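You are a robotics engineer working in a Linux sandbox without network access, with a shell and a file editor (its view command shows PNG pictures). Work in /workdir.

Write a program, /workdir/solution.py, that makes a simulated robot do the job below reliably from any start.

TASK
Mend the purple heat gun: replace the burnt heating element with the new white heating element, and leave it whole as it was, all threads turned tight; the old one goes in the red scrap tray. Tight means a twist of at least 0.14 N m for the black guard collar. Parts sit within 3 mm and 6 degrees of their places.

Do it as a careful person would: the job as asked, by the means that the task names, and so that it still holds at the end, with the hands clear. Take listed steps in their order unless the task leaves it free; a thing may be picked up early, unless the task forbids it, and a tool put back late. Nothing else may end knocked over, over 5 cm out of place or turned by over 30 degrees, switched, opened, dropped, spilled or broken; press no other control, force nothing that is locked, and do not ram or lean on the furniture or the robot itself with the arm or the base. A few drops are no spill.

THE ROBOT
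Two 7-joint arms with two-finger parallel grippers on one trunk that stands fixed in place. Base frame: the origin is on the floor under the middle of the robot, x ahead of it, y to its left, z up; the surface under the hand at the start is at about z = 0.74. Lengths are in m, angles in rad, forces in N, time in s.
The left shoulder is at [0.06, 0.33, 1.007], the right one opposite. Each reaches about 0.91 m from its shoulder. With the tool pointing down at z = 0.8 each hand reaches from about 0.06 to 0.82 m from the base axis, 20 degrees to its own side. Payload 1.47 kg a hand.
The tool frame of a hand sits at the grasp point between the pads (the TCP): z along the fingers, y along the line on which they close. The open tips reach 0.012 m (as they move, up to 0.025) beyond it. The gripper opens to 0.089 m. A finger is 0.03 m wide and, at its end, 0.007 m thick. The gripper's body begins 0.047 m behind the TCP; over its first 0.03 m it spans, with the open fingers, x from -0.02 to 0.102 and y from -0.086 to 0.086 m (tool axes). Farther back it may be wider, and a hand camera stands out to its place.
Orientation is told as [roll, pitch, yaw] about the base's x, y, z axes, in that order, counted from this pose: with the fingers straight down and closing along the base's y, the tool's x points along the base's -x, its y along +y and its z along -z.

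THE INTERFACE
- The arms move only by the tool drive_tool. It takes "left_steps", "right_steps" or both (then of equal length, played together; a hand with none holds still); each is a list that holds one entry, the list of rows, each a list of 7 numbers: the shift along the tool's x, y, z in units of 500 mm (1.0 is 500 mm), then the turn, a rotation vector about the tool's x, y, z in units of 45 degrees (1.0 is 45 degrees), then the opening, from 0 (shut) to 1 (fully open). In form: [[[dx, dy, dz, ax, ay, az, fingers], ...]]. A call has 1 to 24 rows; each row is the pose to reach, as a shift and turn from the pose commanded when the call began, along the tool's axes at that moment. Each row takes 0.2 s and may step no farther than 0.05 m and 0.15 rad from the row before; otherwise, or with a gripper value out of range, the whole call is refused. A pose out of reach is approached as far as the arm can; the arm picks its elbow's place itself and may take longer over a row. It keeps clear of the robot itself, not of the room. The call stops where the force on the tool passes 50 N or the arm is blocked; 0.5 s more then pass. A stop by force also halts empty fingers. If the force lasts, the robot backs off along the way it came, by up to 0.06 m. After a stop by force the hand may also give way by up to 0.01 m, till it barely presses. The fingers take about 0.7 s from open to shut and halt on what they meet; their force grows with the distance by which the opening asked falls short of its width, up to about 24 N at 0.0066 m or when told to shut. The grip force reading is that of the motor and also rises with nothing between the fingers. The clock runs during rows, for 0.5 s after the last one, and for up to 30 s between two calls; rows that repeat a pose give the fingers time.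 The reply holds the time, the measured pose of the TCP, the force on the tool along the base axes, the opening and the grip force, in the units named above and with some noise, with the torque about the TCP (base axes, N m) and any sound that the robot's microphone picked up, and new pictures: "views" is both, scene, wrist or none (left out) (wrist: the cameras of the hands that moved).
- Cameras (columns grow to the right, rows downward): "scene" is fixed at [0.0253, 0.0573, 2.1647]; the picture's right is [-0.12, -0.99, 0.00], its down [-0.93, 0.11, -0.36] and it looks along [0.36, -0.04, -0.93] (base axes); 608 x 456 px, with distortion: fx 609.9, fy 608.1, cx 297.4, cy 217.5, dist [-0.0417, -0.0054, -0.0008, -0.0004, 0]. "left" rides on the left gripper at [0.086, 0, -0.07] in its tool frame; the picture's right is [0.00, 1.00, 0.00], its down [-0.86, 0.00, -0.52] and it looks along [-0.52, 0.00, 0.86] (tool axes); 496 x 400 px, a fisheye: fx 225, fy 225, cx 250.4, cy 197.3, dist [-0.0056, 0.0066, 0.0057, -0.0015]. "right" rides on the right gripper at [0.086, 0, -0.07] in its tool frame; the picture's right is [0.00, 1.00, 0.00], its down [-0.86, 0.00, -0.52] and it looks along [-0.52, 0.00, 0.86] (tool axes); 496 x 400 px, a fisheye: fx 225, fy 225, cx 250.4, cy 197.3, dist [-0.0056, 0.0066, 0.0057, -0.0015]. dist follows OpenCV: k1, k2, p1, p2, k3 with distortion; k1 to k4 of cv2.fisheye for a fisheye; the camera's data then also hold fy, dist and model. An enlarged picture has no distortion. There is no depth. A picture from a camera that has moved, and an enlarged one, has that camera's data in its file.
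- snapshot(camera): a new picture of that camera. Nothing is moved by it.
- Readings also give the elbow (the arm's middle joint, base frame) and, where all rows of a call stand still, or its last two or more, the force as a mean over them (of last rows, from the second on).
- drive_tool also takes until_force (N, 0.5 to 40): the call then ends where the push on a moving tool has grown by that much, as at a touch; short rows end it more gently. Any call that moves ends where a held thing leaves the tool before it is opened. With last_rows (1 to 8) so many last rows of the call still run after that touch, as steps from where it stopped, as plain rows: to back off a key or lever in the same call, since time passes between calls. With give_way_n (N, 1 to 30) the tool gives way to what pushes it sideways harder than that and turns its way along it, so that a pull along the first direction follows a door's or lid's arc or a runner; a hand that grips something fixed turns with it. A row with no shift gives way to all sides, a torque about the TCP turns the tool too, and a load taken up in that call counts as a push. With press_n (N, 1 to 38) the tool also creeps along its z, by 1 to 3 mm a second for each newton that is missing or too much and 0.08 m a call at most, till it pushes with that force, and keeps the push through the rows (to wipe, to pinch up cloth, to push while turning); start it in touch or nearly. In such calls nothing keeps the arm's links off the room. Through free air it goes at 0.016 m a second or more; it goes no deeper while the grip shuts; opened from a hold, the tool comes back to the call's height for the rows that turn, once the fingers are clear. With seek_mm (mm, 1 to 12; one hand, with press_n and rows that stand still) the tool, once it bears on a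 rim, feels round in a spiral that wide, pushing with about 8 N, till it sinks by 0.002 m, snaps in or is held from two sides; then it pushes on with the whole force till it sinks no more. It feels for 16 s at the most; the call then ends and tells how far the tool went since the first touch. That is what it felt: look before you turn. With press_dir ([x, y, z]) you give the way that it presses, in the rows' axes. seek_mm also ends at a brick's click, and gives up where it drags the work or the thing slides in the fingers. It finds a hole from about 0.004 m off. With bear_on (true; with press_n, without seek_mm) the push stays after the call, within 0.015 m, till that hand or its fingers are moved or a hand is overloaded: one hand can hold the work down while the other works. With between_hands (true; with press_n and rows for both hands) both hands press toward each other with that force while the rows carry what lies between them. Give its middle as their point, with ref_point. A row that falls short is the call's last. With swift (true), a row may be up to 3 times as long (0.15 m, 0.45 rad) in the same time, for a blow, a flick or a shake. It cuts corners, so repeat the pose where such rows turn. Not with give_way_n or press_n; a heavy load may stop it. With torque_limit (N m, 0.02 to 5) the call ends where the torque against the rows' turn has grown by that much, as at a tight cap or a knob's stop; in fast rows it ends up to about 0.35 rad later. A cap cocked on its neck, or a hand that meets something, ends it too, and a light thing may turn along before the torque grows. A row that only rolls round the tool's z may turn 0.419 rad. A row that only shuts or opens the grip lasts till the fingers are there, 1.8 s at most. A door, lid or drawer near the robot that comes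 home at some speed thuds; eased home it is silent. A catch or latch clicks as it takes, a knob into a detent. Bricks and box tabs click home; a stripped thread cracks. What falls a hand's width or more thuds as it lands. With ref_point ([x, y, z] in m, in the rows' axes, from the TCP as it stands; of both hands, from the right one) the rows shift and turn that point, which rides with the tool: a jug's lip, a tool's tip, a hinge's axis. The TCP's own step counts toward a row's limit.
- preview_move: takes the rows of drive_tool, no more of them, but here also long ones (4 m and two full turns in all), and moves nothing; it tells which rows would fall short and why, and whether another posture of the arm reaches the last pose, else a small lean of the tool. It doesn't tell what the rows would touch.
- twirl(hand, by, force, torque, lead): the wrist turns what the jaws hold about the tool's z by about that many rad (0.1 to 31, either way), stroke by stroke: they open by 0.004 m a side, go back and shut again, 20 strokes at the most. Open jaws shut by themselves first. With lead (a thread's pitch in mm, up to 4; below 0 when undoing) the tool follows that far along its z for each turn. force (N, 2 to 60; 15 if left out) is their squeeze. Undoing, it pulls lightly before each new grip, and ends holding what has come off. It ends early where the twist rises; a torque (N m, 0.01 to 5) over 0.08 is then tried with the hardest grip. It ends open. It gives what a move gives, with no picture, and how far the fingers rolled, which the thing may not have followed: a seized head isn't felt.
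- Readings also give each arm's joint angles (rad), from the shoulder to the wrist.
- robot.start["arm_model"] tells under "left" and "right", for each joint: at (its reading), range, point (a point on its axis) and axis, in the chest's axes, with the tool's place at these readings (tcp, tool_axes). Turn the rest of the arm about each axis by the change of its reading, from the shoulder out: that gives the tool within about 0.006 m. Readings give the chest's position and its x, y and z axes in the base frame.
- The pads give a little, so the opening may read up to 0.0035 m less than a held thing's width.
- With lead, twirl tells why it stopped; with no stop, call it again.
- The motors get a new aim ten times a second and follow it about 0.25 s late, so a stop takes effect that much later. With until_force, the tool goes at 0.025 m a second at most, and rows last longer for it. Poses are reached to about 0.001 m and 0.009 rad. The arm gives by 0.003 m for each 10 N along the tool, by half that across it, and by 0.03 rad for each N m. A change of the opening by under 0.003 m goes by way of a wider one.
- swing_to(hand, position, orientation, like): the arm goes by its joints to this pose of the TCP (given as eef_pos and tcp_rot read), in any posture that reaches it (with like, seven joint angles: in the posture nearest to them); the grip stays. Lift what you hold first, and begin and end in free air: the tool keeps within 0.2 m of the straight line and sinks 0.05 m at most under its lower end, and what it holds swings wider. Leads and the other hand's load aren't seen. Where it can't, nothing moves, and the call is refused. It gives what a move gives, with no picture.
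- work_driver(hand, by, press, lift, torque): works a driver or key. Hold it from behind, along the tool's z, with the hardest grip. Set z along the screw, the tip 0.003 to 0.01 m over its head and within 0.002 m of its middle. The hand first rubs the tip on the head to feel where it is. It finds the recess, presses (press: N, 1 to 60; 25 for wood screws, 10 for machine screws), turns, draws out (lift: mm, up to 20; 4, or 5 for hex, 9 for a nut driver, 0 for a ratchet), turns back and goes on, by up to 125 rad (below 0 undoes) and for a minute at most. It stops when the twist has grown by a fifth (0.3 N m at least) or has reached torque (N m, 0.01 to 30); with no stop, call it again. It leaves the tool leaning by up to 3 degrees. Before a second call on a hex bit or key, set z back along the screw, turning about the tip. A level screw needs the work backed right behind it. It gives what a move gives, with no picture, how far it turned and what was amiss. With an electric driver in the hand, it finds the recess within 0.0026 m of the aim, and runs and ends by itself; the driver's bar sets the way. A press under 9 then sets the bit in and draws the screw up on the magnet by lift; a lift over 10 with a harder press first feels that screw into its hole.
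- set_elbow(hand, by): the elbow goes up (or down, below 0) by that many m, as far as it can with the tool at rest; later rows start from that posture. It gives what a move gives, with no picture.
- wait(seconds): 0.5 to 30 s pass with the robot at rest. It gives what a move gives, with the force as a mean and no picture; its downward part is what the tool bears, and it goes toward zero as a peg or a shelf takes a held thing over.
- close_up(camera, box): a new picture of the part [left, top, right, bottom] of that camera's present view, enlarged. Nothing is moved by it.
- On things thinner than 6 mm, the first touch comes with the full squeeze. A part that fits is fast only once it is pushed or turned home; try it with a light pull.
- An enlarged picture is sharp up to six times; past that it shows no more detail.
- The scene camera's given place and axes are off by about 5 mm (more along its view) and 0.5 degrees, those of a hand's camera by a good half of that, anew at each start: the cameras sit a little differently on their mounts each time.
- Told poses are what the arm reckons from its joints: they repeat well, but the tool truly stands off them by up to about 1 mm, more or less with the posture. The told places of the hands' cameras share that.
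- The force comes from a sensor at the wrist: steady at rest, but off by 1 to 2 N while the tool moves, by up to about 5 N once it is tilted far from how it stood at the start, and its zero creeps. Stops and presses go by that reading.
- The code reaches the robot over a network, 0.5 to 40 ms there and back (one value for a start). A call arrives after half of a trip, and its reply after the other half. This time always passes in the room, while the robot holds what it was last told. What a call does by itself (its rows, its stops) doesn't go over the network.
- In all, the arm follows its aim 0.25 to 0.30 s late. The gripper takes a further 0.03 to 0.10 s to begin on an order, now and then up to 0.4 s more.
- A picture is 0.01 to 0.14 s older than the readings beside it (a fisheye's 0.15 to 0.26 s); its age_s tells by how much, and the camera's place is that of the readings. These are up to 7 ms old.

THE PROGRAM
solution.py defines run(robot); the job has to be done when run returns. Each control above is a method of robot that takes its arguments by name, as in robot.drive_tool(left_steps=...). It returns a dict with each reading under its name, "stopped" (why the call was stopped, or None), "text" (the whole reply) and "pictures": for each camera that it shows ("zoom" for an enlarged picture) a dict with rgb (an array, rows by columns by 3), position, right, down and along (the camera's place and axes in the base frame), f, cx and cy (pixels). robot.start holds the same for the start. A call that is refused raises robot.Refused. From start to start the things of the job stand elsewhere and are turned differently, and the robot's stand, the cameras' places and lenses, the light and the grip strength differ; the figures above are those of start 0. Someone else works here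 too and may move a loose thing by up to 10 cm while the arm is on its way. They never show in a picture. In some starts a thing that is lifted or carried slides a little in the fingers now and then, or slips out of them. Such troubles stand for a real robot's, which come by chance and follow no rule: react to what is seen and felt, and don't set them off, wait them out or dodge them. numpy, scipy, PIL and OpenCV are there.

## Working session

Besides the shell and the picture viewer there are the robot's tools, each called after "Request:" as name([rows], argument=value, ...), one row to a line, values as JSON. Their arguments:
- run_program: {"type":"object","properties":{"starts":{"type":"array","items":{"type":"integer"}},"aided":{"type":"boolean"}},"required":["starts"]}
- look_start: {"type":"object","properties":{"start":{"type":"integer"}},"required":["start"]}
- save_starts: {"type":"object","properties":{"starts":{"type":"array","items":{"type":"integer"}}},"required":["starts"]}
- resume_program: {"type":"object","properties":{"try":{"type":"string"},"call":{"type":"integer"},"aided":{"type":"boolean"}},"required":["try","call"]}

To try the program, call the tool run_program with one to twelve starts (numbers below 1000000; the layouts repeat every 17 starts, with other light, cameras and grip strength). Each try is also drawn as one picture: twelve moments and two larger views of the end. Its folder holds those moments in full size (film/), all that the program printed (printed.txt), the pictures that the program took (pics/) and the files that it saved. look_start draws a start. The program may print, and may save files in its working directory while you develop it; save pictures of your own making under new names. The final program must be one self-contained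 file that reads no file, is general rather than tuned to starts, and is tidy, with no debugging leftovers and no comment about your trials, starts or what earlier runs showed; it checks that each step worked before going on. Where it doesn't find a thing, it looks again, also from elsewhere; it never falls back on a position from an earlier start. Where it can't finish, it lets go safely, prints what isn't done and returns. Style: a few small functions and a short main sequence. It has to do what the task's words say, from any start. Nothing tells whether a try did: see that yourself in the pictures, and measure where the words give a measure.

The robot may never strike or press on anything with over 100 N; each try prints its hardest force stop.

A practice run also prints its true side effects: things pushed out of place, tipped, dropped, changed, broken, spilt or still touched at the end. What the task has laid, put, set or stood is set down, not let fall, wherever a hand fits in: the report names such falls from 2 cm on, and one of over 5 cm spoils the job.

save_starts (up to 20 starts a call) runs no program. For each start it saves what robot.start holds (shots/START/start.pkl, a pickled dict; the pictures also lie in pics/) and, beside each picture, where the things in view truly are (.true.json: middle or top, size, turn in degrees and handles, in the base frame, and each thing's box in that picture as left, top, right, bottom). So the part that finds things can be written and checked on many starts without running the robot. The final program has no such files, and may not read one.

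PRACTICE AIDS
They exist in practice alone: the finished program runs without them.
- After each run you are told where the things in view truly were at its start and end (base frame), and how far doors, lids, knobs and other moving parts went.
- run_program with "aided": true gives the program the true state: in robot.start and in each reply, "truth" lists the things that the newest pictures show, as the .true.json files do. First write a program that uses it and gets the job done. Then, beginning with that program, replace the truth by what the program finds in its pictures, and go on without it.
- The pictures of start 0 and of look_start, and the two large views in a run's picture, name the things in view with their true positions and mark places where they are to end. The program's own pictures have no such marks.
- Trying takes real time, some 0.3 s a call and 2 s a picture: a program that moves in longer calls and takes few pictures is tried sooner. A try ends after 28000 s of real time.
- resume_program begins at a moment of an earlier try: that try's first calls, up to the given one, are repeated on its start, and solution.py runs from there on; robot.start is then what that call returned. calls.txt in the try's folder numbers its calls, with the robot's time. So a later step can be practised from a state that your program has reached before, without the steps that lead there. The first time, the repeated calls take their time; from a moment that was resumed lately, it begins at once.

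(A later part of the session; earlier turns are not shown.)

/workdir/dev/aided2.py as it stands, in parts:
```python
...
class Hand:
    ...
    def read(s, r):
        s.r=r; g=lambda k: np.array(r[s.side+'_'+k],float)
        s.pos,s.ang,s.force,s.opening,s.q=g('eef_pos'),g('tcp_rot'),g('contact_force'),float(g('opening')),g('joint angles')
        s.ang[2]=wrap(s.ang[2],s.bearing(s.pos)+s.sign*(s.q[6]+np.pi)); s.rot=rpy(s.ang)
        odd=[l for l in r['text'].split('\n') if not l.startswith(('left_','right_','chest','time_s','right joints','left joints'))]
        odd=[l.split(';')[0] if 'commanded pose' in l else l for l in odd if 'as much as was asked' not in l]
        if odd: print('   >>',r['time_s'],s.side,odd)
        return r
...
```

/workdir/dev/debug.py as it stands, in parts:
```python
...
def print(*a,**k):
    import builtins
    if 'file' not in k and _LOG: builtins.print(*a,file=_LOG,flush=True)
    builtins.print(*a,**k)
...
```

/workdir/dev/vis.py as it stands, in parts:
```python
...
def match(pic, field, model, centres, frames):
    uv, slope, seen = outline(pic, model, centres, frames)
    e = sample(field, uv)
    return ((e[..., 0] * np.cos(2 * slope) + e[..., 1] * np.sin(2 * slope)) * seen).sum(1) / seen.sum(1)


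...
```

Request:
run_program(starts=[84,91,92,93,94,95,96,97,98,99,100,101], aided=false)

```text
start 84: the program ran to its end; ended at 640 s after 281 calls; force stops 0; side effects: none; picture: runs/034_start84/film.png
truly, at the start (base frame, m): steel nozzle tube middle [0.645, -0.03, 0.899], turned -90.0 degrees; white heating element middle [0.592, 0.27, 0.753], turned -44.0 degrees; black guard collar middle [0.645, -0.03, 0.87], turned -90.0 degrees; burnt heating element middle [0.645, -0.03, 0.89], turned -90.0 degrees; red scrap tray top [0.635, -0.325, 0.744], turned -90.0 degrees
truly, at the end (base frame, m): steel nozzle tube middle [0.645, -0.031, 0.899], turned -100.0 degrees; white heating element middle [0.646, -0.031, 0.89], turned 90.0 degrees; black guard collar middle [0.646, -0.031, 0.87], turned -110.0 degrees; burnt heating element middle [0.635, -0.319, 0.757], turned 180.0 degrees; red scrap tray top [0.635, -0.325, 0.744], turned -90.0 degrees

start 91: the program ran to its end; ended at 653 s after 290 calls; force stops 0; side effects: none; picture: runs/034_start91/film.png
truly, at the start (base frame, m): steel nozzle tube middle [0.545, -0.03, 0.899], turned -90.0 degrees; white heating element middle [0.552, 0.113, 0.753], turned 106.0 degrees; black guard collar middle [0.545, -0.03, 0.87], turned -90.0 degrees; burnt heating element middle [0.545, -0.03, 0.89], turned -90.0 degrees; red scrap tray top [0.535, -0.325, 0.744], turned -90.0 degrees; purple heat gun middle [0.545, -0.087, 0.81], turned -90.0 degrees; spares block middle [0.535, 0.18, 0.749], turned -90.0 degrees; red scrap tray middle [0.535, -0.325, 0.757], turned -90.0 degrees
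truly, at the end (base frame, m): steel nozzle tube middle [0.546, -0.03, 0.899], turned -117.0 degrees; white heating element middle [0.546, -0.031, 0.89], turned 90.0 degrees; black guard collar middle [0.546, -0.031, 0.87], turned -127.0 degrees; burnt heating element middle [0.535, -0.322, 0.757], turned -180.0 degrees; red scrap tray top [0.535, -0.325, 0.744], turned -90.0 degrees; red scrap tray middle [0.535, -0.325, 0.757], turned -90.0 degrees

start 92: the program ran to its end; ended at 840 s after 393 calls; force stops 0; side effects: none; picture: runs/034_start92/film.png
truly, at the start (base frame, m): steel nozzle tube middle [0.595, -0.03, 0.899], turned -90.0 degrees; white heating element middle [0.671, 0.193, 0.753], turned 47.0 degrees; black guard collar middle [0.595, -0.03, 0.87], turned -90.0 degrees; burnt heating element middle [0.595, -0.03, 0.89], turned -90.0 degrees; red scrap tray top [0.585, -0.325, 0.744], turned -90.0 degrees; spares block middle [0.585, 0.18, 0.749], turned -90.0 degrees; purple heat gun middle [0.595, -0.087, 0.81], turned -90.0 degrees; red scrap tray middle [0.585, -0.325, 0.757], turned -90.0 degrees; heat gun leaflet middle [0.818, 0.229, 0.873], turned -91.0 degrees
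truly, at the end (base frame, m): steel nozzle tube middle [0.596, -0.03, 0.899], turned -114.0 degrees; white heating element middle [0.596, -0.031, 0.89], turned 89.0 degrees; black guard collar middle [0.596, -0.031, 0.87], turned -120.0 degrees; burnt heating element middle [0.591, -0.321, 0.757], turned 179.0 degrees; red scrap tray top [0.585, -0.325, 0.744], turned -90.0 degrees; red scrap tray middle [0.585, -0.325, 0.757], turned -90.0 degrees

start 93: the program ran to its end; ended at 647 s after 296 calls; force stops 0; side effects: none; picture: runs/034_start93/film.png
truly, at the start (base frame, m): steel nozzle tube middle [0.595, 0.02, 0.899], turned -90.0 degrees; white heating element middle [0.449, 0.008, 0.753], turned 141.0 degrees; black guard collar middle [0.595, 0.02, 0.87], turned -90.0 degrees; burnt heating element middle [0.595, 0.02, 0.89], turned -90.0 degrees; red scrap tray top [0.585, -0.275, 0.744], turned -90.0 degrees; purple heat gun middle [0.595, -0.037, 0.81], turned -90.0 degrees; spares block middle [0.585, 0.23, 0.749], turned -90.0 degrees; red scrap tray middle [0.585, -0.275, 0.757], turned -90.0 degrees
truly, at the end (base frame, m): steel nozzle tube middle [0.596, 0.019, 0.899], turned -71.0 degrees; white heating element middle [0.596, 0.019, 0.89], turned 89.0 degrees; black guard collar middle [0.596, 0.019, 0.87], turned 63.0 degrees; burnt heating element middle [0.588, -0.269, 0.757], turned -180.0 degrees; red scrap tray top [0.585, -0.275, 0.744], turned -90.0 degrees

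start 94: the program ran to its end; ended at 636 s after 287 calls; force stops 0; side effects: none; picture: runs/034_start94/film.png
truly, at the start (base frame, m): steel nozzle tube middle [0.495, 0.07, 0.899], turned -90.0 degrees; white heating element middle [0.517, 0.187, 0.753], turned -107.0 degrees; black guard collar middle [0.495, 0.07, 0.87], turned -90.0 degrees; burnt heating element middle [0.495, 0.07, 0.89], turned -90.0 degrees; red scrap tray top [0.485, -0.225, 0.744], turned -90.0 degrees; purple heat gun middle [0.495, 0.013, 0.81], turned -90.0 degrees; red scrap tray middle [0.485, -0.225, 0.757], turned -90.0 degrees; spares block middle [0.485, 0.28, 0.749], turned -90.0 degrees; heat gun leaflet middle [0.674, 0.233, 0.873], turned -92.0 degrees; black tool battery middle [0.705, -0.35, 0.766], turned -76.0 degrees
truly, at the end (base frame, m): steel nozzle tube middle [0.495, 0.07, 0.899], turned -70.0 degrees; white heating element middle [0.495, 0.07, 0.89], turned -90.0 degrees; black guard collar middle [0.495, 0.07, 0.87], turned 82.0 degrees; burnt heating element middle [0.49, -0.22, 0.757], turned -179.0 degrees; red scrap tray top [0.485, -0.225, 0.744], turned -90.0 degrees; spares block middle [0.485, 0.28, 0.749], turned -90.0 degrees; red scrap tray middle [0.485, -0.225, 0.757], turned -90.0 degrees
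TROUBLE ('the tube slipped out of the fingers',) lose<drive<lower<travel<set_down<put_aside<take_off call 118
Trouble: the tube slipped out of the fingers

start 95: the program ran to its end; ended at 645 s after 285 calls; force stops 0; side effects: none; picture: runs/034_start95/film.png
truly, at the start (base frame, m): steel nozzle tube middle [0.595, 0.07, 0.899], turned -90.0 degrees; white heating element middle [0.392, 0.207, 0.753], turned -27.0 degrees; black guard collar middle [0.595, 0.07, 0.87], turned -90.0 degrees; burnt heating element middle [0.595, 0.07, 0.89], turned -90.0 degrees; red scrap tray top [0.585, -0.225, 0.744], turned -90.0 degrees; purple heat gun middle [0.595, 0.014, 0.81], turned -90.0 degrees; spares block middle [0.585, 0.28, 0.749], turned -90.0 degrees
truly, at the end (base frame, m): steel nozzle tube middle [0.595, 0.071, 0.899], turned -67.0 degrees; white heating element middle [0.595, 0.071, 0.89], turned 90.0 degrees; black guard collar middle [0.595, 0.071, 0.87], turned 83.0 degrees; burnt heating element middle [0.584, -0.22, 0.757], turned -180.0 degrees; red scrap tray top [0.585, -0.225, 0.744], turned -90.0 degrees

start 96: the program ran to its end; ended at 922 s after 383 calls; force stops 0; side effects: none; picture: runs/034_start96/film.png
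truly, at the start (base frame, m): steel nozzle tube middle [0.595, -0.08, 0.899], turned -90.0 degrees; white heating element middle [0.727, -0.121, 0.753], turned -52.0 degrees; black guard collar middle [0.595, -0.08, 0.87], turned -90.0 degrees; burnt heating element middle [0.595, -0.08, 0.89], turned -90.0 degrees; red scrap tray top [0.585, -0.375, 0.744], turned -90.0 degrees; spares block middle [0.585, 0.13, 0.749], turned -90.0 degrees; purple heat gun middle [0.595, -0.137, 0.81], turned -90.0 degrees; red scrap tray middle [0.585, -0.375, 0.757], turned -90.0 degrees
truly, at the end (base frame, m): steel nozzle tube middle [0.596, -0.08, 0.899], turned -112.0 degrees; white heating element middle [0.596, -0.08, 0.89], turned 90.0 degrees; black guard collar middle [0.596, -0.08, 0.87], turned -120.0 degrees; burnt heating element middle [0.584, -0.371, 0.757], turned -180.0 degrees; red scrap tray top [0.585, -0.375, 0.744], turned -90.0 degrees; red scrap tray middle [0.585, -0.375, 0.757], turned -90.0 degrees

start 97: the program ran to its end; ended at 653 s after 292 calls; force stops 0; side effects: none; picture: runs/034_start97/film.png
truly, at the start (base frame, m): steel nozzle tube middle [0.545, -0.03, 0.899], turned -90.0 degrees; white heating element middle [0.537, 0.281, 0.753], turned -28.0 degrees; black guard collar middle [0.545, -0.03, 0.87], turned -90.0 degrees; burnt heating element middle [0.545, -0.03, 0.89], turned -90.0 degrees; red scrap tray top [0.535, -0.325, 0.744], turned -90.0 degrees; spares block middle [0.535, 0.18, 0.749], turned -90.0 degrees; purple heat gun middle [0.545, -0.087, 0.81], turned -90.0 degrees
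truly, at the end (base frame, m): steel nozzle tube middle [0.546, -0.031, 0.899], turned -115.0 degrees; white heating element middle [0.546, -0.031, 0.89], turned 89.0 degrees; black guard collar middle [0.546, -0.031, 0.87], turned -127.0 degrees; burnt heating element middle [0.535, -0.32, 0.757], turned -180.0 degrees; red scrap tray top [0.535, -0.325, 0.744], turned -90.0 degrees; red scrap tray middle [0.535, -0.325, 0.757], turned -90.0 degrees

start 98: the program ran to its end; ended at 693 s after 304 calls; force stops 0; side effects: none; picture: runs/034_start98/film.png
truly, at the start (base frame, m): steel nozzle tube middle [0.545, -0.03, 0.899], turned -90.0 degrees; white heating element middle [0.605, 0.202, 0.753], turned -14.0 degrees; black guard collar middle [0.545, -0.03, 0.87], turned -90.0 degrees; burnt heating element middle [0.545, -0.03, 0.89], turned -90.0 degrees; red scrap tray top [0.535, -0.325, 0.744], turned -90.0 degrees; purple heat gun middle [0.545, -0.086, 0.81], turned -90.0 degrees; spares block middle [0.535, 0.18, 0.749], turned -90.0 degrees
truly, at the end (base frame, m): steel nozzle tube middle [0.546, -0.031, 0.899], turned -109.0 degrees; white heating element middle [0.546, -0.031, 0.89], turned 90.0 degrees; black guard collar middle [0.546, -0.031, 0.87], turned -117.0 degrees; burnt heating element middle [0.541, -0.319, 0.757], turned -180.0 degrees; red scrap tray top [0.535, -0.325, 0.744], turned -90.0 degrees; red scrap tray middle [0.535, -0.325, 0.757], turned -90.0 degrees
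TROUBLE ('the tube slipped out of the fingers',) lose<swing<travel<over_gun<put_on<refit_tube call 224
Trouble: the tube slipped out of the fingers

start 99: the program ran to its end; ended at 766 s after 359 calls; force stops 0; side effects: none; picture: runs/034_start99/film.png
truly, at the start (base frame, m): steel nozzle tube middle [0.595, 0.12, 0.899], turned -90.0 degrees; white heating element middle [0.423, 0.183, 0.753], turned -102.0 degrees; black guard collar middle [0.595, 0.12, 0.87], turned -90.0 degrees; burnt heating element middle [0.595, 0.12, 0.89], turned -90.0 degrees; red scrap tray top [0.585, -0.175, 0.744], turned -90.0 degrees; purple heat gun middle [0.595, 0.063, 0.81], turned -90.0 degrees
truly, at the end (base frame, m): steel nozzle tube middle [0.594, 0.119, 0.899], turned -81.0 degrees; white heating element middle [0.594, 0.12, 0.89], turned 91.0 degrees; black guard collar middle [0.594, 0.12, 0.87], turned 89.0 degrees; burnt heating element middle [0.594, -0.17, 0.757], turned -180.0 degrees; red scrap tray top [0.585, -0.175, 0.744], turned -90.0 degrees; spares block middle [0.585, 0.33, 0.749], turned -90.0 degrees

start 100: the program ran to its end; ended at 883 s after 381 calls; force stops 0; side effects: none; picture: runs/034_start100/film.png
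truly, at the start (base frame, m): steel nozzle tube middle [0.545, 0.02, 0.899], turned -90.0 degrees; white heating element middle [0.423, 0.24, 0.753], turned -55.0 degrees; black guard collar middle [0.545, 0.02, 0.87], turned -90.0 degrees; burnt heating element middle [0.545, 0.02, 0.89], turned -90.0 degrees; red scrap tray top [0.535, -0.275, 0.744], turned -90.0 degrees; spares block middle [0.516, 0.239, 0.749], turned -61.0 degrees; purple heat gun middle [0.545, -0.036, 0.81], turned -90.0 degrees
truly, at the end (base frame, m): steel nozzle tube middle [0.546, 0.02, 0.899], turned -48.0 degrees; white heating element middle [0.546, 0.019, 0.89], turned 91.0 degrees; black guard collar middle [0.546, 0.019, 0.87], turned 78.0 degrees; burnt heating element middle [0.535, -0.269, 0.757], turned -179.0 degrees; red scrap tray top [0.535, -0.275, 0.744], turned -90.0 degrees; red scrap tray middle [0.535, -0.275, 0.757], turned -90.0 degrees; spares block middle [0.516, 0.239, 0.749], turned -61.0 degrees
TROUBLE ('the tube slipped out of the fingers',) lose<drive<lower<travel<set_down<put_aside<take_off call 159
Trouble: the tube slipped out of the fingers

start 101: the program ran to its end; ended at 731 s after 318 calls; force stops 0; side effects: none; picture: runs/034_start101/film.png
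truly, at the start (base frame, m): steel nozzle tube middle [0.645, -0.03, 0.899], turned -90.0 degrees; white heating element middle [0.592, 0.27, 0.753], turned -44.0 degrees; black guard collar middle [0.645, -0.03, 0.87], turned -90.0 degrees; burnt heating element middle [0.645, -0.03, 0.89], turned -90.0 degrees; red scrap tray top [0.635, -0.325, 0.744], turned -90.0 degrees; spares block middle [0.635, 0.18, 0.749], turned -90.0 degrees
truly, at the end (base frame, m): steel nozzle tube middle [0.645, -0.031, 0.899], turned -104.0 degrees; white heating element middle [0.645, -0.031, 0.89], turned 90.0 degrees; black guard collar middle [0.645, -0.031, 0.87], turned -112.0 degrees; burnt heating element middle [0.641, -0.319, 0.757], turned 179.0 degrees; red scrap tray top [0.635, -0.325, 0.744], turned -90.0 degrees
```

```bash
cd /workdir; for d in runs/034_*; do echo "== $d"; grep -h "TROUBLE\|pop\|twist\|thud\|crack" $d/log.txt | cut -c1-220; echo "touches plug/tube/collar: $(grep -c 'touch.*plug_in' $d/log.txt) $(grep -c 'touch.*sink.*refit_tube' $d/log.txt) $(grep -c 'touch.*sink.*refit_collar' $d/log.txt)  grasps $(grep -c '   grasp' $d/log.txt)"; done
```

```text
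== runs/034_start100
   >> 386.9 left ['heard: thud', 'stopped in row 17 (left hand): the held thing left the tool'] drive<lower<travel<set_down<put_aside<take_off
TROUBLE ('the tube slipped out of the fingers',) lose<drive<lower<travel<set_down<put_aside<take_off call 159
   >> 442.6 right ['heard: pop'] drive<draw_off<close_in<pick<fetch<scrap
   >> 865.8 left ['fingers rolled: 12.147', 'strokes: 6', 'stopped: the twist at the wrist rose to the torque asked for'] twirl<refit_collar
touches plug/tube/collar: 3 2 4  grasps 10
== runs/034_start101
   >> 339.0 right ['heard: pop'] drive<draw_off<close_in<pick<fetch<scrap
   >> 706.5 right ['fingers rolled: 12.706', 'strokes: 6', 'stopped: the twist at the wrist rose to the torque asked for'] twirl<refit_collar
touches plug/tube/collar: 5 2 2  grasps 7
== runs/034_start84
   >> 345.1 right ['heard: pop'] drive<fingers<grasp<close_in<pick<fetch<scrap
   >> 615.3 right ['fingers rolled: 12.689', 'strokes: 6', 'stopped: the twist at the wrist rose to the torque asked for'] twirl<refit_collar
touches plug/tube/collar: 3 1 1  grasps 6
== runs/034_start91
   >> 345.4 right ['heard: pop'] drive<draw_off<close_in<pick<fetch<scrap
   >> 630.5 right ['fingers rolled: 12.671', 'strokes: 6', 'stopped: the twist at the wrist rose to the torque asked for'] twirl<refit_collar
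touches plug/tube/collar: 3 1 3  grasps 6
== runs/034_start92
   >> 362.6 right ['heard: pop'] drive<fingers<grasp<close_in<pick<fetch<scrap
   >> 817.8 right ['fingers rolled: 12.689', 'strokes: 6', 'stopped: the twist at the wrist rose to the torque asked for'] twirl<refit_collar
touches plug/tube/collar: 7 2 7  grasps 7
== runs/034_start93
   >> 332.2 right ['heard: pop'] drive<draw_off<close_in<pick<fetch<scrap
   >> 629.6 left ['fingers rolled: 12.165', 'strokes: 6', 'stopped: the twist at the wrist rose to the torque asked for'] twirl<refit_collar
touches plug/tube/collar: 3 2 2  grasps 6
== runs/034_start94
   >> 271.7 left ['heard: thud', 'stopped in row 9 (left hand): the held thing left the tool'] drive<lower<travel<set_down<put_aside<take_off
TROUBLE ('the tube slipped out of the fingers',) lose<drive<lower<travel<set_down<put_aside<take_off call 118
   >> 328.9 right ['heard: pop'] drive<draw_off<close_in<pick<fetch<scrap
   >> 619.5 left ['fingers rolled: 11.886', 'strokes: 6', 'stopped: the twist at the wrist rose to the torque asked for'] twirl<refit_collar
touches plug/tube/collar: 4 1 2  grasps 6
== runs/034_start95
   >> 338.5 right ['heard: pop'] drive<draw_off<close_in<pick<fetch<scrap
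   >> 627.1 left ['fingers rolled: 12.13', 'strokes: 6', 'stopped: the twist at the wrist rose to the torque asked for'] twirl<refit_collar
touches plug/tube/collar: 4 1 1  grasps 6
== runs/034_start96
   >> 392.9 right ['heard: pop'] drive<draw_off<close_in<pick<fetch<scrap
   >> 899.3 right ['fingers rolled: 12.689', 'strokes: 6', 'stopped: the twist at the wrist rose to the torque asked for'] twirl<refit_collar
touches plug/tube/collar: 6 1 1  grasps 9
== runs/034_start97
   >> 349.1 right ['heard: pop'] drive<fingers<grasp<close_in<pick<fetch<scrap
   >> 630.9 right ['fingers rolled: 12.723', 'strokes: 6', 'stopped: the twist at the wrist rose to the torque asked for'] twirl<refit_collar
touches plug/tube/collar: 3 2 2  grasps 6
== runs/034_start98
   >> 354.2 right ['heard: pop'] drive<draw_off<close_in<pick<fetch<scrap
   >> 502.0 right ['heard: thud', 'stopped (right hand): the held thing left the tool'] swing<travel<over_gun<put_on<refit_tube
TROUBLE ('the tube slipped out of the fingers',) lose<swing<travel<over_gun<put_on<refit_tube call 224
   >> 668.8 right ['fingers rolled: 12.706', 'strokes: 6', 'stopped: the twist at the wrist rose to the torque asked for'] twirl<refit_collar
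touches plug/tube/collar: 3 1 2  grasps 7
== runs/034_start99
   >> 333.6 right ['heard: pop'] drive<fingers<grasp<close_in<pick<fetch<scrap
   >> 747.8 left ['fingers rolled: 12.13', 'strokes: 6', 'stopped: the twist at the wrist rose to the torque asked for'] twirl<refit_collar
touches plug/tube/collar: 3 1 13  grasps 6
```

View /workdir/runs/034_start100/film.png

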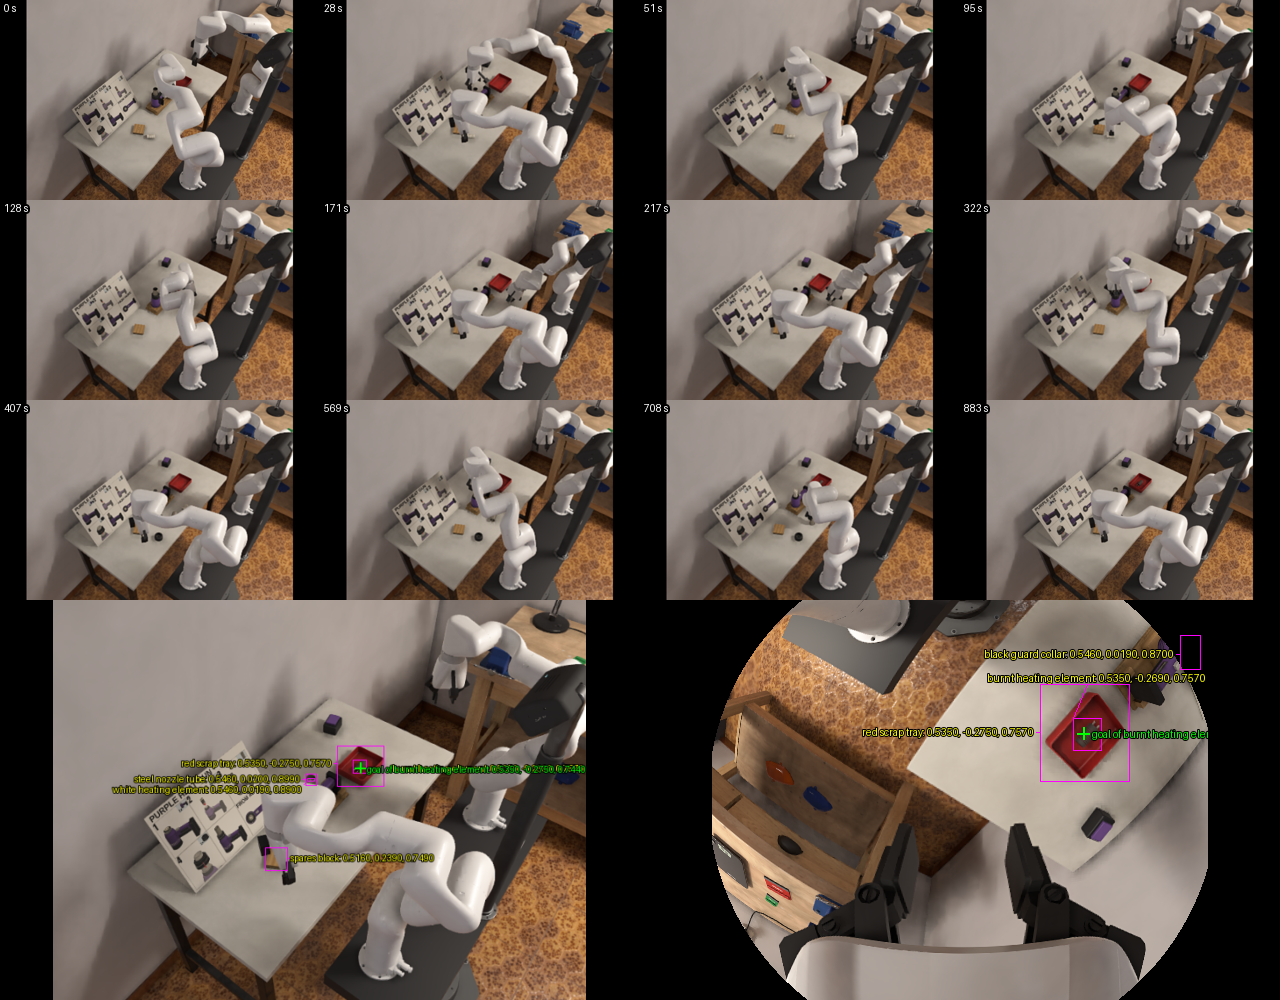

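```bash
cd /workdir; for s in 99 92; do echo "=== $s"; sed -n '/== step 6/,$p' runs/034_start$s/log.txt | grep -v "patch" | cut -c1-200; done
```

```text
=== 99
== step 6 put the tube back call 201 t 451.6
   travel l [0.595 0.12  0.977] [0.   0.   0.23] 112s [ 0.2  0.4  0.2  1.6 -0.1  1.2 -2.5] over_gun<sight<put_on<refit_tube
034 t461 l white  0.85 [0.5939, 0.1203, 0.8895] d[-1.4  0.3  0. ] [-0.  0.  0.]  | 1s sight<put_on<refit_tube
   travel l [0.425 0.059 0.841] [ 0.    0.   -0.04] 12s [ 0.3  0.1  0.3  2.3 -0.1  0.7 -2.5] close_in<pick<fetch<put_on<refit_tube
035 t475 l tube 1.70 [0.4248, 0.0598, 0.7731] d[-0.2  0.3 -1.9] [-0.  0.  0.]  | 1s confirm<close_in<pick<fetch<put_on<refit_tube
   grasp l tube [0.4248, 0.0598, 0.7901] [-0.01  0.   -0.04] open 0.0328 load -0.8 room 0.0200 clutter 9
   travel l [0.594 0.12  1.012] [0.   0.   0.23] 6s [ 0.2  0.3  0.2  1.5 -0.1  1.3 -2.5] over_gun<put_on<refit_tube
036 t486 l tube 1.42 [0.5946, 0.12, 0.9952] d[ 0.3 -0.4 14.4] [0.  0.1 0. ]  | 2s measure_hold<insert<put_on<refit_tube
037 t486 l tube 1.63 [0.5943, 0.1198, 0.9954] d[-0.3 -0.2  0.2] [0.  0.1 0. ]  | 1s measure_hold<insert<put_on<refit_tube
   aim [0.5948, 0.1208, 0.9162] [-0.008 -0.001  0.225]
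   touch True l [0.5943, 0.1212, 0.9168] open 0.0328 sink<insert<put_on<refit_tube
   travel l [0.594 0.12  0.977] [0.   0.   0.23] 3s [ 0.2  0.4  0.2  1.6 -0.1  1.2 -2.5] over_gun<sight<refit_tube
038 t504 l tube 1.50 [0.594, 0.1205, 0.899] d[-0.4  0.1 -0. ] [-0.  0.  0.]  | 1s sight<refit_tube
== step 7 screw the collar on tight call 231 t 508.4
   travel l [0.594 0.121 0.977] [0.   0.   0.23] 2s [ 0.2  0.4  0.2  1.6 -0.1  1.2 -2.5] over_gun<sight<put_on<refit_collar
039 t511 l tube 1.52 [0.594, 0.1202, 0.8993] d[ 0.  -0.3  0.3] [-0.  0.  0.]  | 1s sight<put_on<refit_collar
   travel l [0.426 0.21  0.826] [0.   0.   0.28] 12s [ 0.1 -0.   0.2  2.5  0.   0.6 -2.6] close_in<pick<fetch<put_on<refit_collar
040 t525 l collar 1.34 [0.4258, 0.2097, 0.756] d[-0.2  0.1 -1. ] [-0.  0.  0.]  | 1s confirm<close_in<pick<fetch<put_on<refit_collar
   grasp l collar [0.4258, 0.2097, 0.776] [-0.    0.    0.28] open 0.0512 load -1.3 room 0.0200 clutter 9
   travel l [0.594 0.12  1.012] [0.   0.   0.23] 6s [ 0.2  0.3  0.2  1.5 -0.1  1.3 -2.5] over_gun<put_on<refit_collar
041 t538 l collar 1.12 [0.5949, 0.1199, 0.9915] d[ 0.4 -0.4 13.6] [-0.5  0.6 -0. ]  | 2s measure_hold<insert<put_on<refit_collar
042 t538 l collar 1.08 [0.5947, 0.12, 0.9913] d[-0.2  0.  -0.2] [ 0.3  0.  -0. ]  | 1s measure_hold<insert<put_on<refit_collar
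   aim [0.5938, 0.1203, 0.8967] [-0.001 -0.004  0.23 ]
   touch True l [0.5946, 0.1204, 0.9591] open 0.0504 sink<insert<put_on<refit_collar
   touch True l [0.5941, 0.1202, 0.9011] open 0.0504 sink<insert<put_on<refit_collar
   touch True l [0.5941, 0.1195, 0.9062] open 0.0504 sink<insert<put_on<refit_collar
   touch True l [0.5935, 0.1202, 0.9011] open 0.0504 sink<insert<put_on<refit_collar
   touch True l [0.5945, 0.1207, 0.901] open 0.0504 sink<insert<put_on<refit_collar
   touch True l [0.5928, 0.1201, 0.9025] open 0.0504 sink<insert<put_on<refit_collar
   touch True l [0.5946, 0.1198, 0.9058] open 0.0504 sink<insert<put_on<refit_collar
   touch True l [0.5942, 0.1194, 0.901] open 0.0504 sink<insert<put_on<refit_collar
   touch True l [0.5936, 0.1212, 0.9013] open 0.0504 sink<insert<put_on<refit_collar
   touch True l [0.5931, 0.1195, 0.9011] open 0.0504 sink<insert<put_on<refit_collar
043 t659 l collar 1.16 [0.5935, 0.1201, 0.9465] d[ 0.7  0.4 10.1] [ 0.2  0.5 -0. ]  | 2s measure_hold<insert<put_on<refit_collar
044 t659 l collar 1.11 [0.5936, 0.1202, 0.9466] d[0.1 0.1 0.2] [ 0.1 -0.1 -0. ]  | 1s measure_hold<insert<put_on<refit_collar
   aim [0.5928, 0.1198, 0.9005] [-0.005 -0.011  0.23 ]
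   touch True l [0.5932, 0.12, 0.959] open 0.0504 sink<insert<put_on<refit_collar
   touch True l [0.5945, 0.1211, 0.9058] open 0.0504 sink<insert<put_on<refit_collar
   touch True l [0.5934, 0.1204, 0.901] open 0.0504 sink<insert<put_on<refit_collar
   >> 747.8 left ['fingers rolled: 12.13', 'strokes: 6', 'stopped: the twist at the wrist rose to the torque asked for'] twirl<refit_collar
   travel l [0.594 0.12  0.977] [0.   0.   0.23] 8s [-0.   0.4  0.5  1.6 -0.2  1.2 -2.4] over_gun<sight<refit_collar
045 t757 l tube 1.50 [0.5938, 0.1192, 0.899] d[-0.1 -1.   0. ] [-0.  0.  0.]  | 0s sight<refit_collar
046 t757 l collar 0.90 [0.5938, 0.1195, 0.8712] d[-0.1  0.3  1.2] [-0.  0.  0.]  | 0s refit_collar
=== 92
== step 6 put the tube back call 271 t 597.3
   travel r [ 0.595 -0.029  0.977] [ 0.    0.   -0.09] 4s [ 0.7  0.5 -0.2  1.3  0.1  1.3 -2.6] over_gun<sight<put_on<refit_tube
042 t601 r white  0.74 [0.5958, -0.03, 0.8895] d[ 0.5 -0.6  0. ] [-0.  0.  0.]  | 1s sight<put_on<refit_tube
   travel r [0.425 0.03  0.84 ] [0.   0.   0.18] 12s [ 0.9  0.3 -0.1  2.   0.1  0.8 -2.6] close_in<pick<fetch<put_on<refit_tube
043 t615 r tube 1.62 [0.4251, 0.0301, 0.7726] d[ 0.3 -0.3 -2.4] [-0.  0.  0.]  | 1s confirm<close_in<pick<fetch<put_on<refit_tube
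   grasp r tube [0.4251, 0.0301, 0.7896] [0.   0.   0.18] open 0.0316 load -0.6 room 0.0200 clutter 352
   travel r [ 0.596 -0.03   1.012] [ 0.    0.   -0.09] 6s [ 0.7  0.5 -0.2  1.2  0.1  1.4 -2.6] over_gun<put_on<refit_tube
044 t626 r tube 1.43 [0.5959, -0.0293, 0.9949] d[-0.4  0.4 14.3] [  0.   -0.  -10.1]  | 2s measure_hold<insert<put_on<refit_tube
045 t626 r tube 1.59 [0.5954, -0.0292, 0.9952] d[-0.5  0.   0.3] [-0.  0.  0.]  | 1s measure_hold<insert<put_on<refit_tube
   aim [0.5975, -0.0315, 0.9156] [ 0.001 -0.    -0.091]
   touch True r [0.5979, -0.0308, 0.92] open 0.0316 sink<insert<put_on<refit_tube
   touch True r [0.5973, -0.0312, 0.916] open 0.0316 sink<insert<put_on<refit_tube
   travel r [ 0.596 -0.03   0.977] [ 0.    0.   -0.09] 3s [ 0.7  0.5 -0.2  1.3  0.1  1.3 -2.6] over_gun<sight<refit_tube
046 t645 r tube 1.51 [0.5959, -0.03, 0.8986] d[-0.4  0.  -0.4] [-0.  0.  0.]  | 1s sight<refit_tube
== step 7 screw the collar on tight call 299 t 648.9
   travel r [ 0.596 -0.03   0.977] [ 0.    0.   -0.09] 2s [ 0.7  0.5 -0.2  1.3  0.1  1.3 -2.6] over_gun<sight<put_on<refit_collar
047 t651 r tube 1.50 [0.5963, -0.03, 0.899] d[ 0.4 -0.   0. ] [-0.  0.  0.]  | 0s sight<put_on<refit_collar
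   travel r [0.426 0.15  0.826] [0.   0.   0.32] 13s [ 1.   0.6 -0.   1.6  0.   0.9 -2.6] close_in<pick<fetch<put_on<refit_collar
048 t666 r collar 1.22 [0.4263, 0.1501, 0.7557] d[-0.1 -0.1 -1.3] [-0.  0.  0.]  | 1s confirm<close_in<pick<fetch<put_on<refit_collar
   grasp r collar [0.4263, 0.1501, 0.7757] [0.   0.   0.33] open 0.0516 load -0.5 room 0.0200 clutter 352
   travel r [ 0.596 -0.03   1.012] [ 0.    0.   -0.09] 6s [ 0.7  0.5 -0.2  1.2  0.1  1.4 -2.6] over_gun<put_on<refit_collar
049 t679 r collar 1.06 [0.5949, -0.0292, 0.9915] d[-0.2  0.9 13.8] [-0.2  0.3  0. ]  | 2s measure_hold<insert<put_on<refit_collar
050 t679 r collar 1.03 [0.5945, -0.029, 0.9917] d[-0.3  0.2  0.2] [-0.1 -0.   0. ]  | 1s measure_hold<insert<put_on<refit_collar
   aim [0.5973, -0.0318, 0.8958] [ 0.009 -0.006 -0.098]
   touch True r [0.5975, -0.0316, 0.9545] open 0.0516 sink<insert<put_on<refit_collar
   touch True r [0.5968, -0.0316, 0.9544] open 0.0516 sink<insert<put_on<refit_collar
   touch True r [0.5977, -0.0324, 0.9546] open 0.0516 sink<insert<put_on<refit_collar
   touch True r [0.5982, -0.0312, 0.9547] open 0.0516 sink<insert<put_on<refit_collar
   touch True r [0.5968, -0.0321, 0.9543] open 0.0516 sink<insert<put_on<refit_collar
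   touch True r [0.599, -0.0327, 0.9543] open 0.0516 sink<insert<put_on<refit_collar
   touch True r [0.5965, -0.0307, 0.8968] open 0.0516 sink<insert<put_on<refit_collar
   >> 817.8 right ['fingers rolled: 12.689', 'strokes: 6', 'stopped: the twist at the wrist rose to the torque asked for'] twirl<refit_collar
   travel r [ 0.596 -0.03   0.977] [ 0.    0.   -0.09] 13s [ 0.6  0.5 -0.1  1.3  0.   1.3 -2.6] over_gun<sight<refit_collar
051 t832 r tube 1.42 [0.5962, -0.0293, 0.899] d[-0.1  0.7 -0. ] [-0.  0.  0.]  | 0s sight<refit_collar
052 t832 r collar 0.77 [0.5959, -0.0297, 0.8709] d[-0.3 -0.4  0.9] [-0.  0.  0.]  | 0s refit_collar
```

```bash
cd /workdir; for s in 92 96; do echo "=== $s"; sed -n '/== step 1/,/== step 2/p;/== step 5/,/== step 6/p' runs/034_start$s/log.txt | grep -v "patch\|travel" | cut -c1-200; done
```

```text
=== 92
== step 1 lay out the white element call 50 t 73.3
014 t81 l white  0.17 [0.5866, 0.0519, 0.7551] d[111.4 -18.8   0.1] [93.  5.  0.]  | 4s spy<search<lay_out
015 t87 l white  0.13 [0.5524, 0.1452, 0.7686] d[117.2  25.2  13.6] [180. -90.   0.]  | 4s spy<search<lay_out
016 t93 l white  0.90 [0.6694, 0.1924, 0.7514] d[14.2 72.4 -3.6] [134.9   3.6   0. ]  | 4s spy<search<lay_out
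017 t93 l white  1.29 [0.6684, 0.1926, 0.7538] d[-1.1  0.2 -1.2] [136.9  -0.2   0. ]  | 3s spy<search<lay_out
018 t122 l white  1.23 [0.6703, 0.1932, 0.7537] d[ 1.9  0.6 -1.3] [136.7  -0.3   0.2]  | 4s confirm<close_in<pick<lay_out
   grasp l white element [0.679, 0.185, 0.7706] [ 0.   -0.    5.53] open 0.026 load -0.4 room 0.0200 clutter 352
019 t146 l white  1.00 [0.4251, -0.0902, 0.8181] d[ 0.1 -0.2 13.8] [ -0.4   0.2 179.8]  | 2s measure_hold<set_down<put_aside<lay_out
020 t146 l white  0.99 [0.4251, -0.0901, 0.8184] d[0.1 0.2 0.4] [ 0.1 -0.   0.2]  | 1s measure_hold<set_down<put_aside<lay_out
   touch True l [0.4254, -0.1016, 0.7707] open 0.0256 set_down<put_aside<lay_out
== step 2 unscrew the collar call 85 t 165.4
== step 5 plug in the white element call 183 t 419.3
031 t432 r white  1.37 [0.4272, -0.0905, 0.7539] d[ 1.9 -0.3 -1.1] [ 89.6   0.6 -23.1]  | 3s confirm<close_in<pick<fetch<plug_in
032 t456 r white  0.88 [0.4279, -0.0902, 0.7525] d[ 0.7  0.3 -2.5] [ 89.4  -0.1 -11.5]  | 3s confirm<close_in<pick<fetch<plug_in
   grasp r white element [0.4325, -0.0956, 0.7716] [ 0.28 -0.01 -4.72] open 0.0256 load -0.4 room 0.0200 clutter 352
033 t478 r white  0.58 [0.4266, -0.0739, 0.8044] d[ 0.3 17.1  1. ] [-2.6 -9.1  0. ]  | 2s measure_hold<set_down<put_aside<fetch<plug_in
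   touch True r [0.4257, -0.097, 0.773] open 0.0256 set_down<put_aside<fetch<plug_in
034 t515 r white  1.30 [0.4247, -0.0915, 0.7538] d[-2.  -0.1 -1.2] [89.8  0.2 11.1]  | 4s confirm<close_in<pick<fetch<plug_in
   grasp r white element [0.4246, -0.1174, 0.768] [ 0.    0.95 -1.58] open 0.0256 load -0.0 room 0.0200 clutter 352
035 t527 r white  1.00 [0.4242, -0.0901, 0.7825] d[ 0.4  0.9 12.5] [  -0.1    1.4 -168.9]  | 2s measure_hold<plug_in
036 t527 r white  1.10 [0.4244, -0.0905, 0.7827] d[ 0.2 -0.4  0.3] [0.2 0.3 1.7]  | 1s measure_hold<plug_in
037 t541 r socket 1.79 [0.5942, -0.0288, 0.8703] d[-1.   0.7  0.3] [-0.   0.  -0.1]  | 1s plug_in
038 t541 r white  1.05 [0.6244, -0.035, 0.9431] d[ 0.2  0.9 14.7] [  -0.1    1.3 -167.1]  | 3s measure_hold<plug_in
039 t541 r white  1.14 [0.6242, -0.0349, 0.943] d[-0.1  0.1 -0.1] [-0.1 -0.  -0.4]  | 1s measure_hold<plug_in
   aim [0.5785, -0.0266, 0.9154] [ 0.005 -0.655 -0.224]
040 t548 r white  1.04 [0.5926, -0.0289, 0.9194] d[-0.  -0.2 13.9] [  -0.2   -1.8 -167.3]  | 2s measure_hold<insert<plug_in
041 t548 r white  1.25 [0.5924, -0.029, 0.9194] d[-0.2 -0.  -0. ] [-0.   0.1 -1.1]  | 1s measure_hold<insert<plug_in
   aim [0.5795, -0.0267, 0.916] [ 0.009 -0.623 -0.222]
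   touch True r [0.5786, -0.0262, 0.9261] open 0.0256 sink<insert<plug_in
   touch True r [0.5788, -0.026, 0.9261] open 0.0256 sink<insert<plug_in
   touch True r [0.5791, -0.0271, 0.9262] open 0.0256 sink<insert<plug_in
   >> 589.0 right ['heard: snap'] drive<touch<sink<insert<plug_in
   touch True r [0.5802, -0.0275, 0.9153] open 0.0256 sink<insert<plug_in
   touch True r [0.5806, -0.0275, 0.9151] open 0.0256 plug_in
== step 6 put the tube back call 271 t 597.3
=== 96
== step 1 lay out the white element call 42 t 58.0
011 t66 l white  0.23 [0.6077, -0.0144, 0.7578] d[133.7 -35.4   2.8] [-90.9  -4.4   0. ]  | 4s spy<search<lay_out
012 t71 l white  0.20 [0.5659, 0.089, 0.7511] d[132.  -31.   -3.9] [86.8 -5.   0. ]  | 4s spy<search<lay_out
013 t78 l white  0.34 [0.7122, 0.1239, 0.7685] d[58.2  3.9 13.5] [180. -90.   0.]  | 4s spy<search<lay_out
014 t78 l white  0.26 [0.7146, 0.101, 0.7711] d[  2.4 -22.8  16.1] [180. -90.   0.]  | 3s spy<search<lay_out
015 t78 l white  0.21 [0.7017, 0.2626, 0.7687] d[ 5.1  7.6 13.7] [180. -90.   0.]  | 3s spy<search<lay_out
016 t92 l white  0.14 [0.3649, 0.4656, 0.7686] d[-69.1 105.6  13.6] [180. -90.   0.]  | 4s spy<search<lay_out
017 t102 r white  0.18 [0.5689, -0.0033, 0.7512] d[135.  116.7  -3.8] [100.5  -5.    0. ]  | 4s spy<search<lay_out
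018 t112 l white  0.41 [0.6953, 0.3075, 0.7589] d[ 41.3 -52.5   3.9] [ 4.6 -5.   0. ]  | 4s spy<search<lay_out
019 t112 l white  0.32 [0.701, 0.3076, 0.7512] d[ 5.7  0.1 -3.8] [-0.8 -3.6  0. ]  | 3s spy<search<lay_out
020 t112 l white  0.28 [0.7042, 0.2338, 0.7686] d[ 1.6 -3.4 13.6] [180. -90.   0.]  | 3s spy<search<lay_out
021 t112 l white  0.22 [0.7773, 0.4146, 0.754] d[18.4 -9.8 -1. ] [-74.4   3.2   0. ]  | 4s spy<search<lay_out
022 t134 r white  0.63 [0.7277, -0.1211, 0.7519] d[73.7 -1.1 -3.1] [40.  -3.7  0. ]  | 4s spy<search<lay_out
023 t134 r white  1.19 [0.726, -0.1207, 0.7535] d[-1.7  0.4 -1.5] [38.4  0.3  0. ]  | 3s spy<search<lay_out
024 t160 r white  1.35 [0.7278, -0.1196, 0.7548] d[ 1.8  1.1 -0.2] [38.2  0.1 -1. ]  | 4s confirm<close_in<pick<lay_out
   grasp r white element [0.7184, -0.127, 0.7718] [ 0.01  0.   -2.48] open 0.0261 load -0.5 room 0.0200 clutter 46
025 t183 r white  0.96 [0.4238, -0.0907, 0.816] d[-0.5 -0.4 12.2] [  0.1   0.2 178.7]  | 2s measure_hold<set_down<put_aside<lay_out
026 t183 r white  1.16 [0.4239, -0.0893, 0.8174] d[0.1 1.4 1.4] [ -0.2  -0.2 -10.1]  | 1s measure_hold<set_down<put_aside<lay_out
   touch True r [0.4253, -0.1017, 0.7718] open 0.0254 set_down<put_aside<lay_out
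== step 2 unscrew the collar call 95 t 201.8
== step 5 plug in the white element call 188 t 449.3
037 t462 r white  1.45 [0.4246, -0.0902, 0.7539] d[-0.2 -0.9 -1.1] [ 90.1   0.3 -20.9]  | 3s confirm<close_in<pick<fetch<plug_in
038 t486 r white  0.92 [0.425, -0.0907, 0.7538] d[ 0.4 -0.5 -1.2] [89.9  0.3 -6.4]  | 3s confirm<close_in<pick<fetch<plug_in
   grasp r white element [0.4296, -0.1027, 0.7716] [ 0.28  0.   -4.71] open 0.0257 load -0.6 room 0.0200 clutter 46
039 t509 r white  0.65 [0.4248, -0.0755, 0.8084] d[ 0.9 15.1  4.8] [-2.3 -9.4  0. ]  | 2s measure_hold<set_down<put_aside<fetch<plug_in
040 t509 r white  0.87 [0.4232, -0.0909, 0.818] d[-0.1 -0.3  0.5] [  0.3   0.4 -34.9]  | 1s measure_hold<set_down<put_aside<fetch<plug_in
   touch True r [0.4254, -0.1022, 0.7726] open 0.0257 set_down<put_aside<fetch<plug_in
041 t544 r white  1.40 [0.4236, -0.0887, 0.7526] d[-0.8  1.  -2.4] [89.8  0.2 21.2]  | 4s confirm<close_in<pick<fetch<plug_in
042 t569 r white  0.91 [0.4236, -0.0896, 0.7537] d[ 0.1 -0.9 -1.3] [89.7  0.3  8.3]  | 4s confirm<close_in<pick<fetch<plug_in
   grasp r white element [0.4189, -0.1016, 0.7716] [-0.28  0.   -4.72] open 0.0261 load -0.9 room 0.0200 clutter 46
043 t590 r white  0.62 [0.4251, -0.0715, 0.8056] d[ 1.1 18.5  2.4] [ -3.  -10.3   0. ]  | 2s measure_hold<set_down<put_aside<fetch<plug_in
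044 t590 r white  0.89 [0.4232, -0.0899, 0.8175] d[ 0.1 -0.3  0.6] [-0.2  0.1 34.2]  | 1s measure_hold<set_down<put_aside<fetch<plug_in
   touch True r [0.4256, -0.1024, 0.7724] open 0.0257 set_down<put_aside<fetch<plug_in
045 t625 r white  1.46 [0.426, -0.0897, 0.7538] d[ 0.9  0.6 -1.2] [ 89.7   0.  -21.4]  | 3s confirm<close_in<pick<fetch<plug_in
046 t648 r white  0.90 [0.4263, -0.0905, 0.7541] d[ 0.3 -0.8 -0.9] [89.4  0.5 -4.6]  | 3s confirm<close_in<pick<fetch<plug_in
   grasp r white element [0.4309, -0.1025, 0.7716] [ 0.28  0.   -4.73] open 0.0261 load -0.7 room 0.0200 clutter 46
047 t670 r white  0.66 [0.424, -0.0767, 0.8087] d[ 1.  14.3  4.7] [-2.6 -6.8  0. ]  | 2s measure_hold<set_down<put_aside<fetch<plug_in
048 t670 r white  0.89 [0.4227, -0.0907, 0.8183] d[ 0.1 -2.2  1.8] [ -0.2   1.2 -34.9]  | 1s measure_hold<set_down<put_aside<fetch<plug_in
   touch True r [0.4251, -0.1024, 0.7734] open 0.0257 set_down<put_aside<fetch<plug_in
049 t704 r white  1.41 [0.4245, -0.0883, 0.7541] d[ 0.1  1.1 -0.9] [89.7 -0.3 16. ]  | 3s confirm<close_in<pick<fetch<plug_in
   grasp r white element [0.4244, -0.1143, 0.768] [-0.    0.96 -1.58] open 0.0257 load -0.0 room 0.0200 clutter 46
050 t714 r white  1.13 [0.4239, -0.0883, 0.7845] d[-0.6  0.2 14.2] [  -0.3    1.  -164. ]  | 2s measure_hold<plug_in
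051 t714 r white  1.19 [0.4239, -0.0884, 0.7846] d[-0.  -0.1  0.1] [ 0.3  0.6 -7.1]  | 1s measure_hold<plug_in
052 t728 r socket 1.77 [0.5918, -0.0784, 0.8709] d[-2.3  0.7  0.9] [-0.   0.   0.8]  | 0s plug_in
053 t728 r white  1.15 [0.6226, -0.0831, 0.944] d[ 0.   1.5 14.7] [   0.1    0.1 -170.9]  | 3s measure_hold<plug_in
054 t728 r white  1.26 [0.6224, -0.0828, 0.944] d[-0.2  0.3  0. ] [ 0.4  0.4 -0.5]  | 1s measure_hold<plug_in
   aim [0.5786, -0.0779, 0.9158] [ 0.015 -0.614 -0.147]
055 t734 r white  1.12 [0.5917, -0.0792, 0.9202] d[ 0.1 -0.2 13.7] [   0.3    0.4 -171.1]  | 2s measure_hold<insert<plug_in
056 t734 r white  1.27 [0.5914, -0.0792, 0.9203] d[-0.3 -0.   0.1] [-0.2  0.3  0.6]  | 1s measure_hold<insert<plug_in
   aim [0.5788, -0.0774, 0.9159] [ 0.003 -0.616 -0.145]
   >> 740.5 right ['heard: snap'] drive<touch<sink<insert<plug_in
   touch True r [0.5791, -0.0774, 0.9154] open 0.0257 sink<insert<plug_in
   touch True r [0.5794, -0.0774, 0.9153] open 0.0257 plug_in
== step 6 put the tube back call 312 t 748.8
```

```bash
cd /workdir; cat > dev/f11.py <<'E'
import re,glob,numpy as np
rows=[]
for f in sorted(glob.glob('runs/0[23]*/log.txt')):
    if f<'runs/029': continue
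    T=open(f).read()
    if '== step 5' not in T: continue
    T=T.split('== step 5',1)[1].split('== step 6')[0]
    out=[]
    for l in T.split('\n'):
        m=re.match(r'\d+ t\d+ . white +([\d.]+) \[.*?\] d\[.*?\] \[(.*?)\].*\| \d+s (.*)',l)
        if m and m[3].startswith('confirm'): out.append('c%.0f'%float(m[2].split()[2]))
        if 'grasp' in l: out.append('G(%s)'%re.findall(r'\[(.*?)\]',l)[1].split()[1])
        if 'aim' in l: out.append('aim%.0f'%np.degrees(float(re.findall(r'\[(.*?)\]',l)[1].split()[2])))
    print(f[5:-8],' '.join(out[:14]))
E
python dev/f11.py
```

```text
029_start14 c9 G(0.96) aim-4 aim-12
029_start33 c12 G(0.96) aim-12 aim-12
029_start35 c-3 G(0.96) aim1 aim5
029_start8 c10 G(0.96) aim-11 aim-11
030_start44 c-10 G(0.97) aim12 aim12
030_start46 c-33 G(0.) c-12 G(0.96) aim12 aim13
030_start49 c-3 G(0.96) aim-1 aim7
030_start51 c-14 G(0.97) aim11 aim12
030_start54 c-12 G(0.96) aim12 aim11Traceback (most recent call last):
  File "/workdir/dev/f11.py", line 12, in <module>
    if 'grasp' in l: out.append('G(%s)'%re.findall(r'\[(.*?)\]',l)[1].split()[1])
                                        ~~~~~~~~~~~~~~~~~~~~~~~~~~^^^
IndexError: list index out of range
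```

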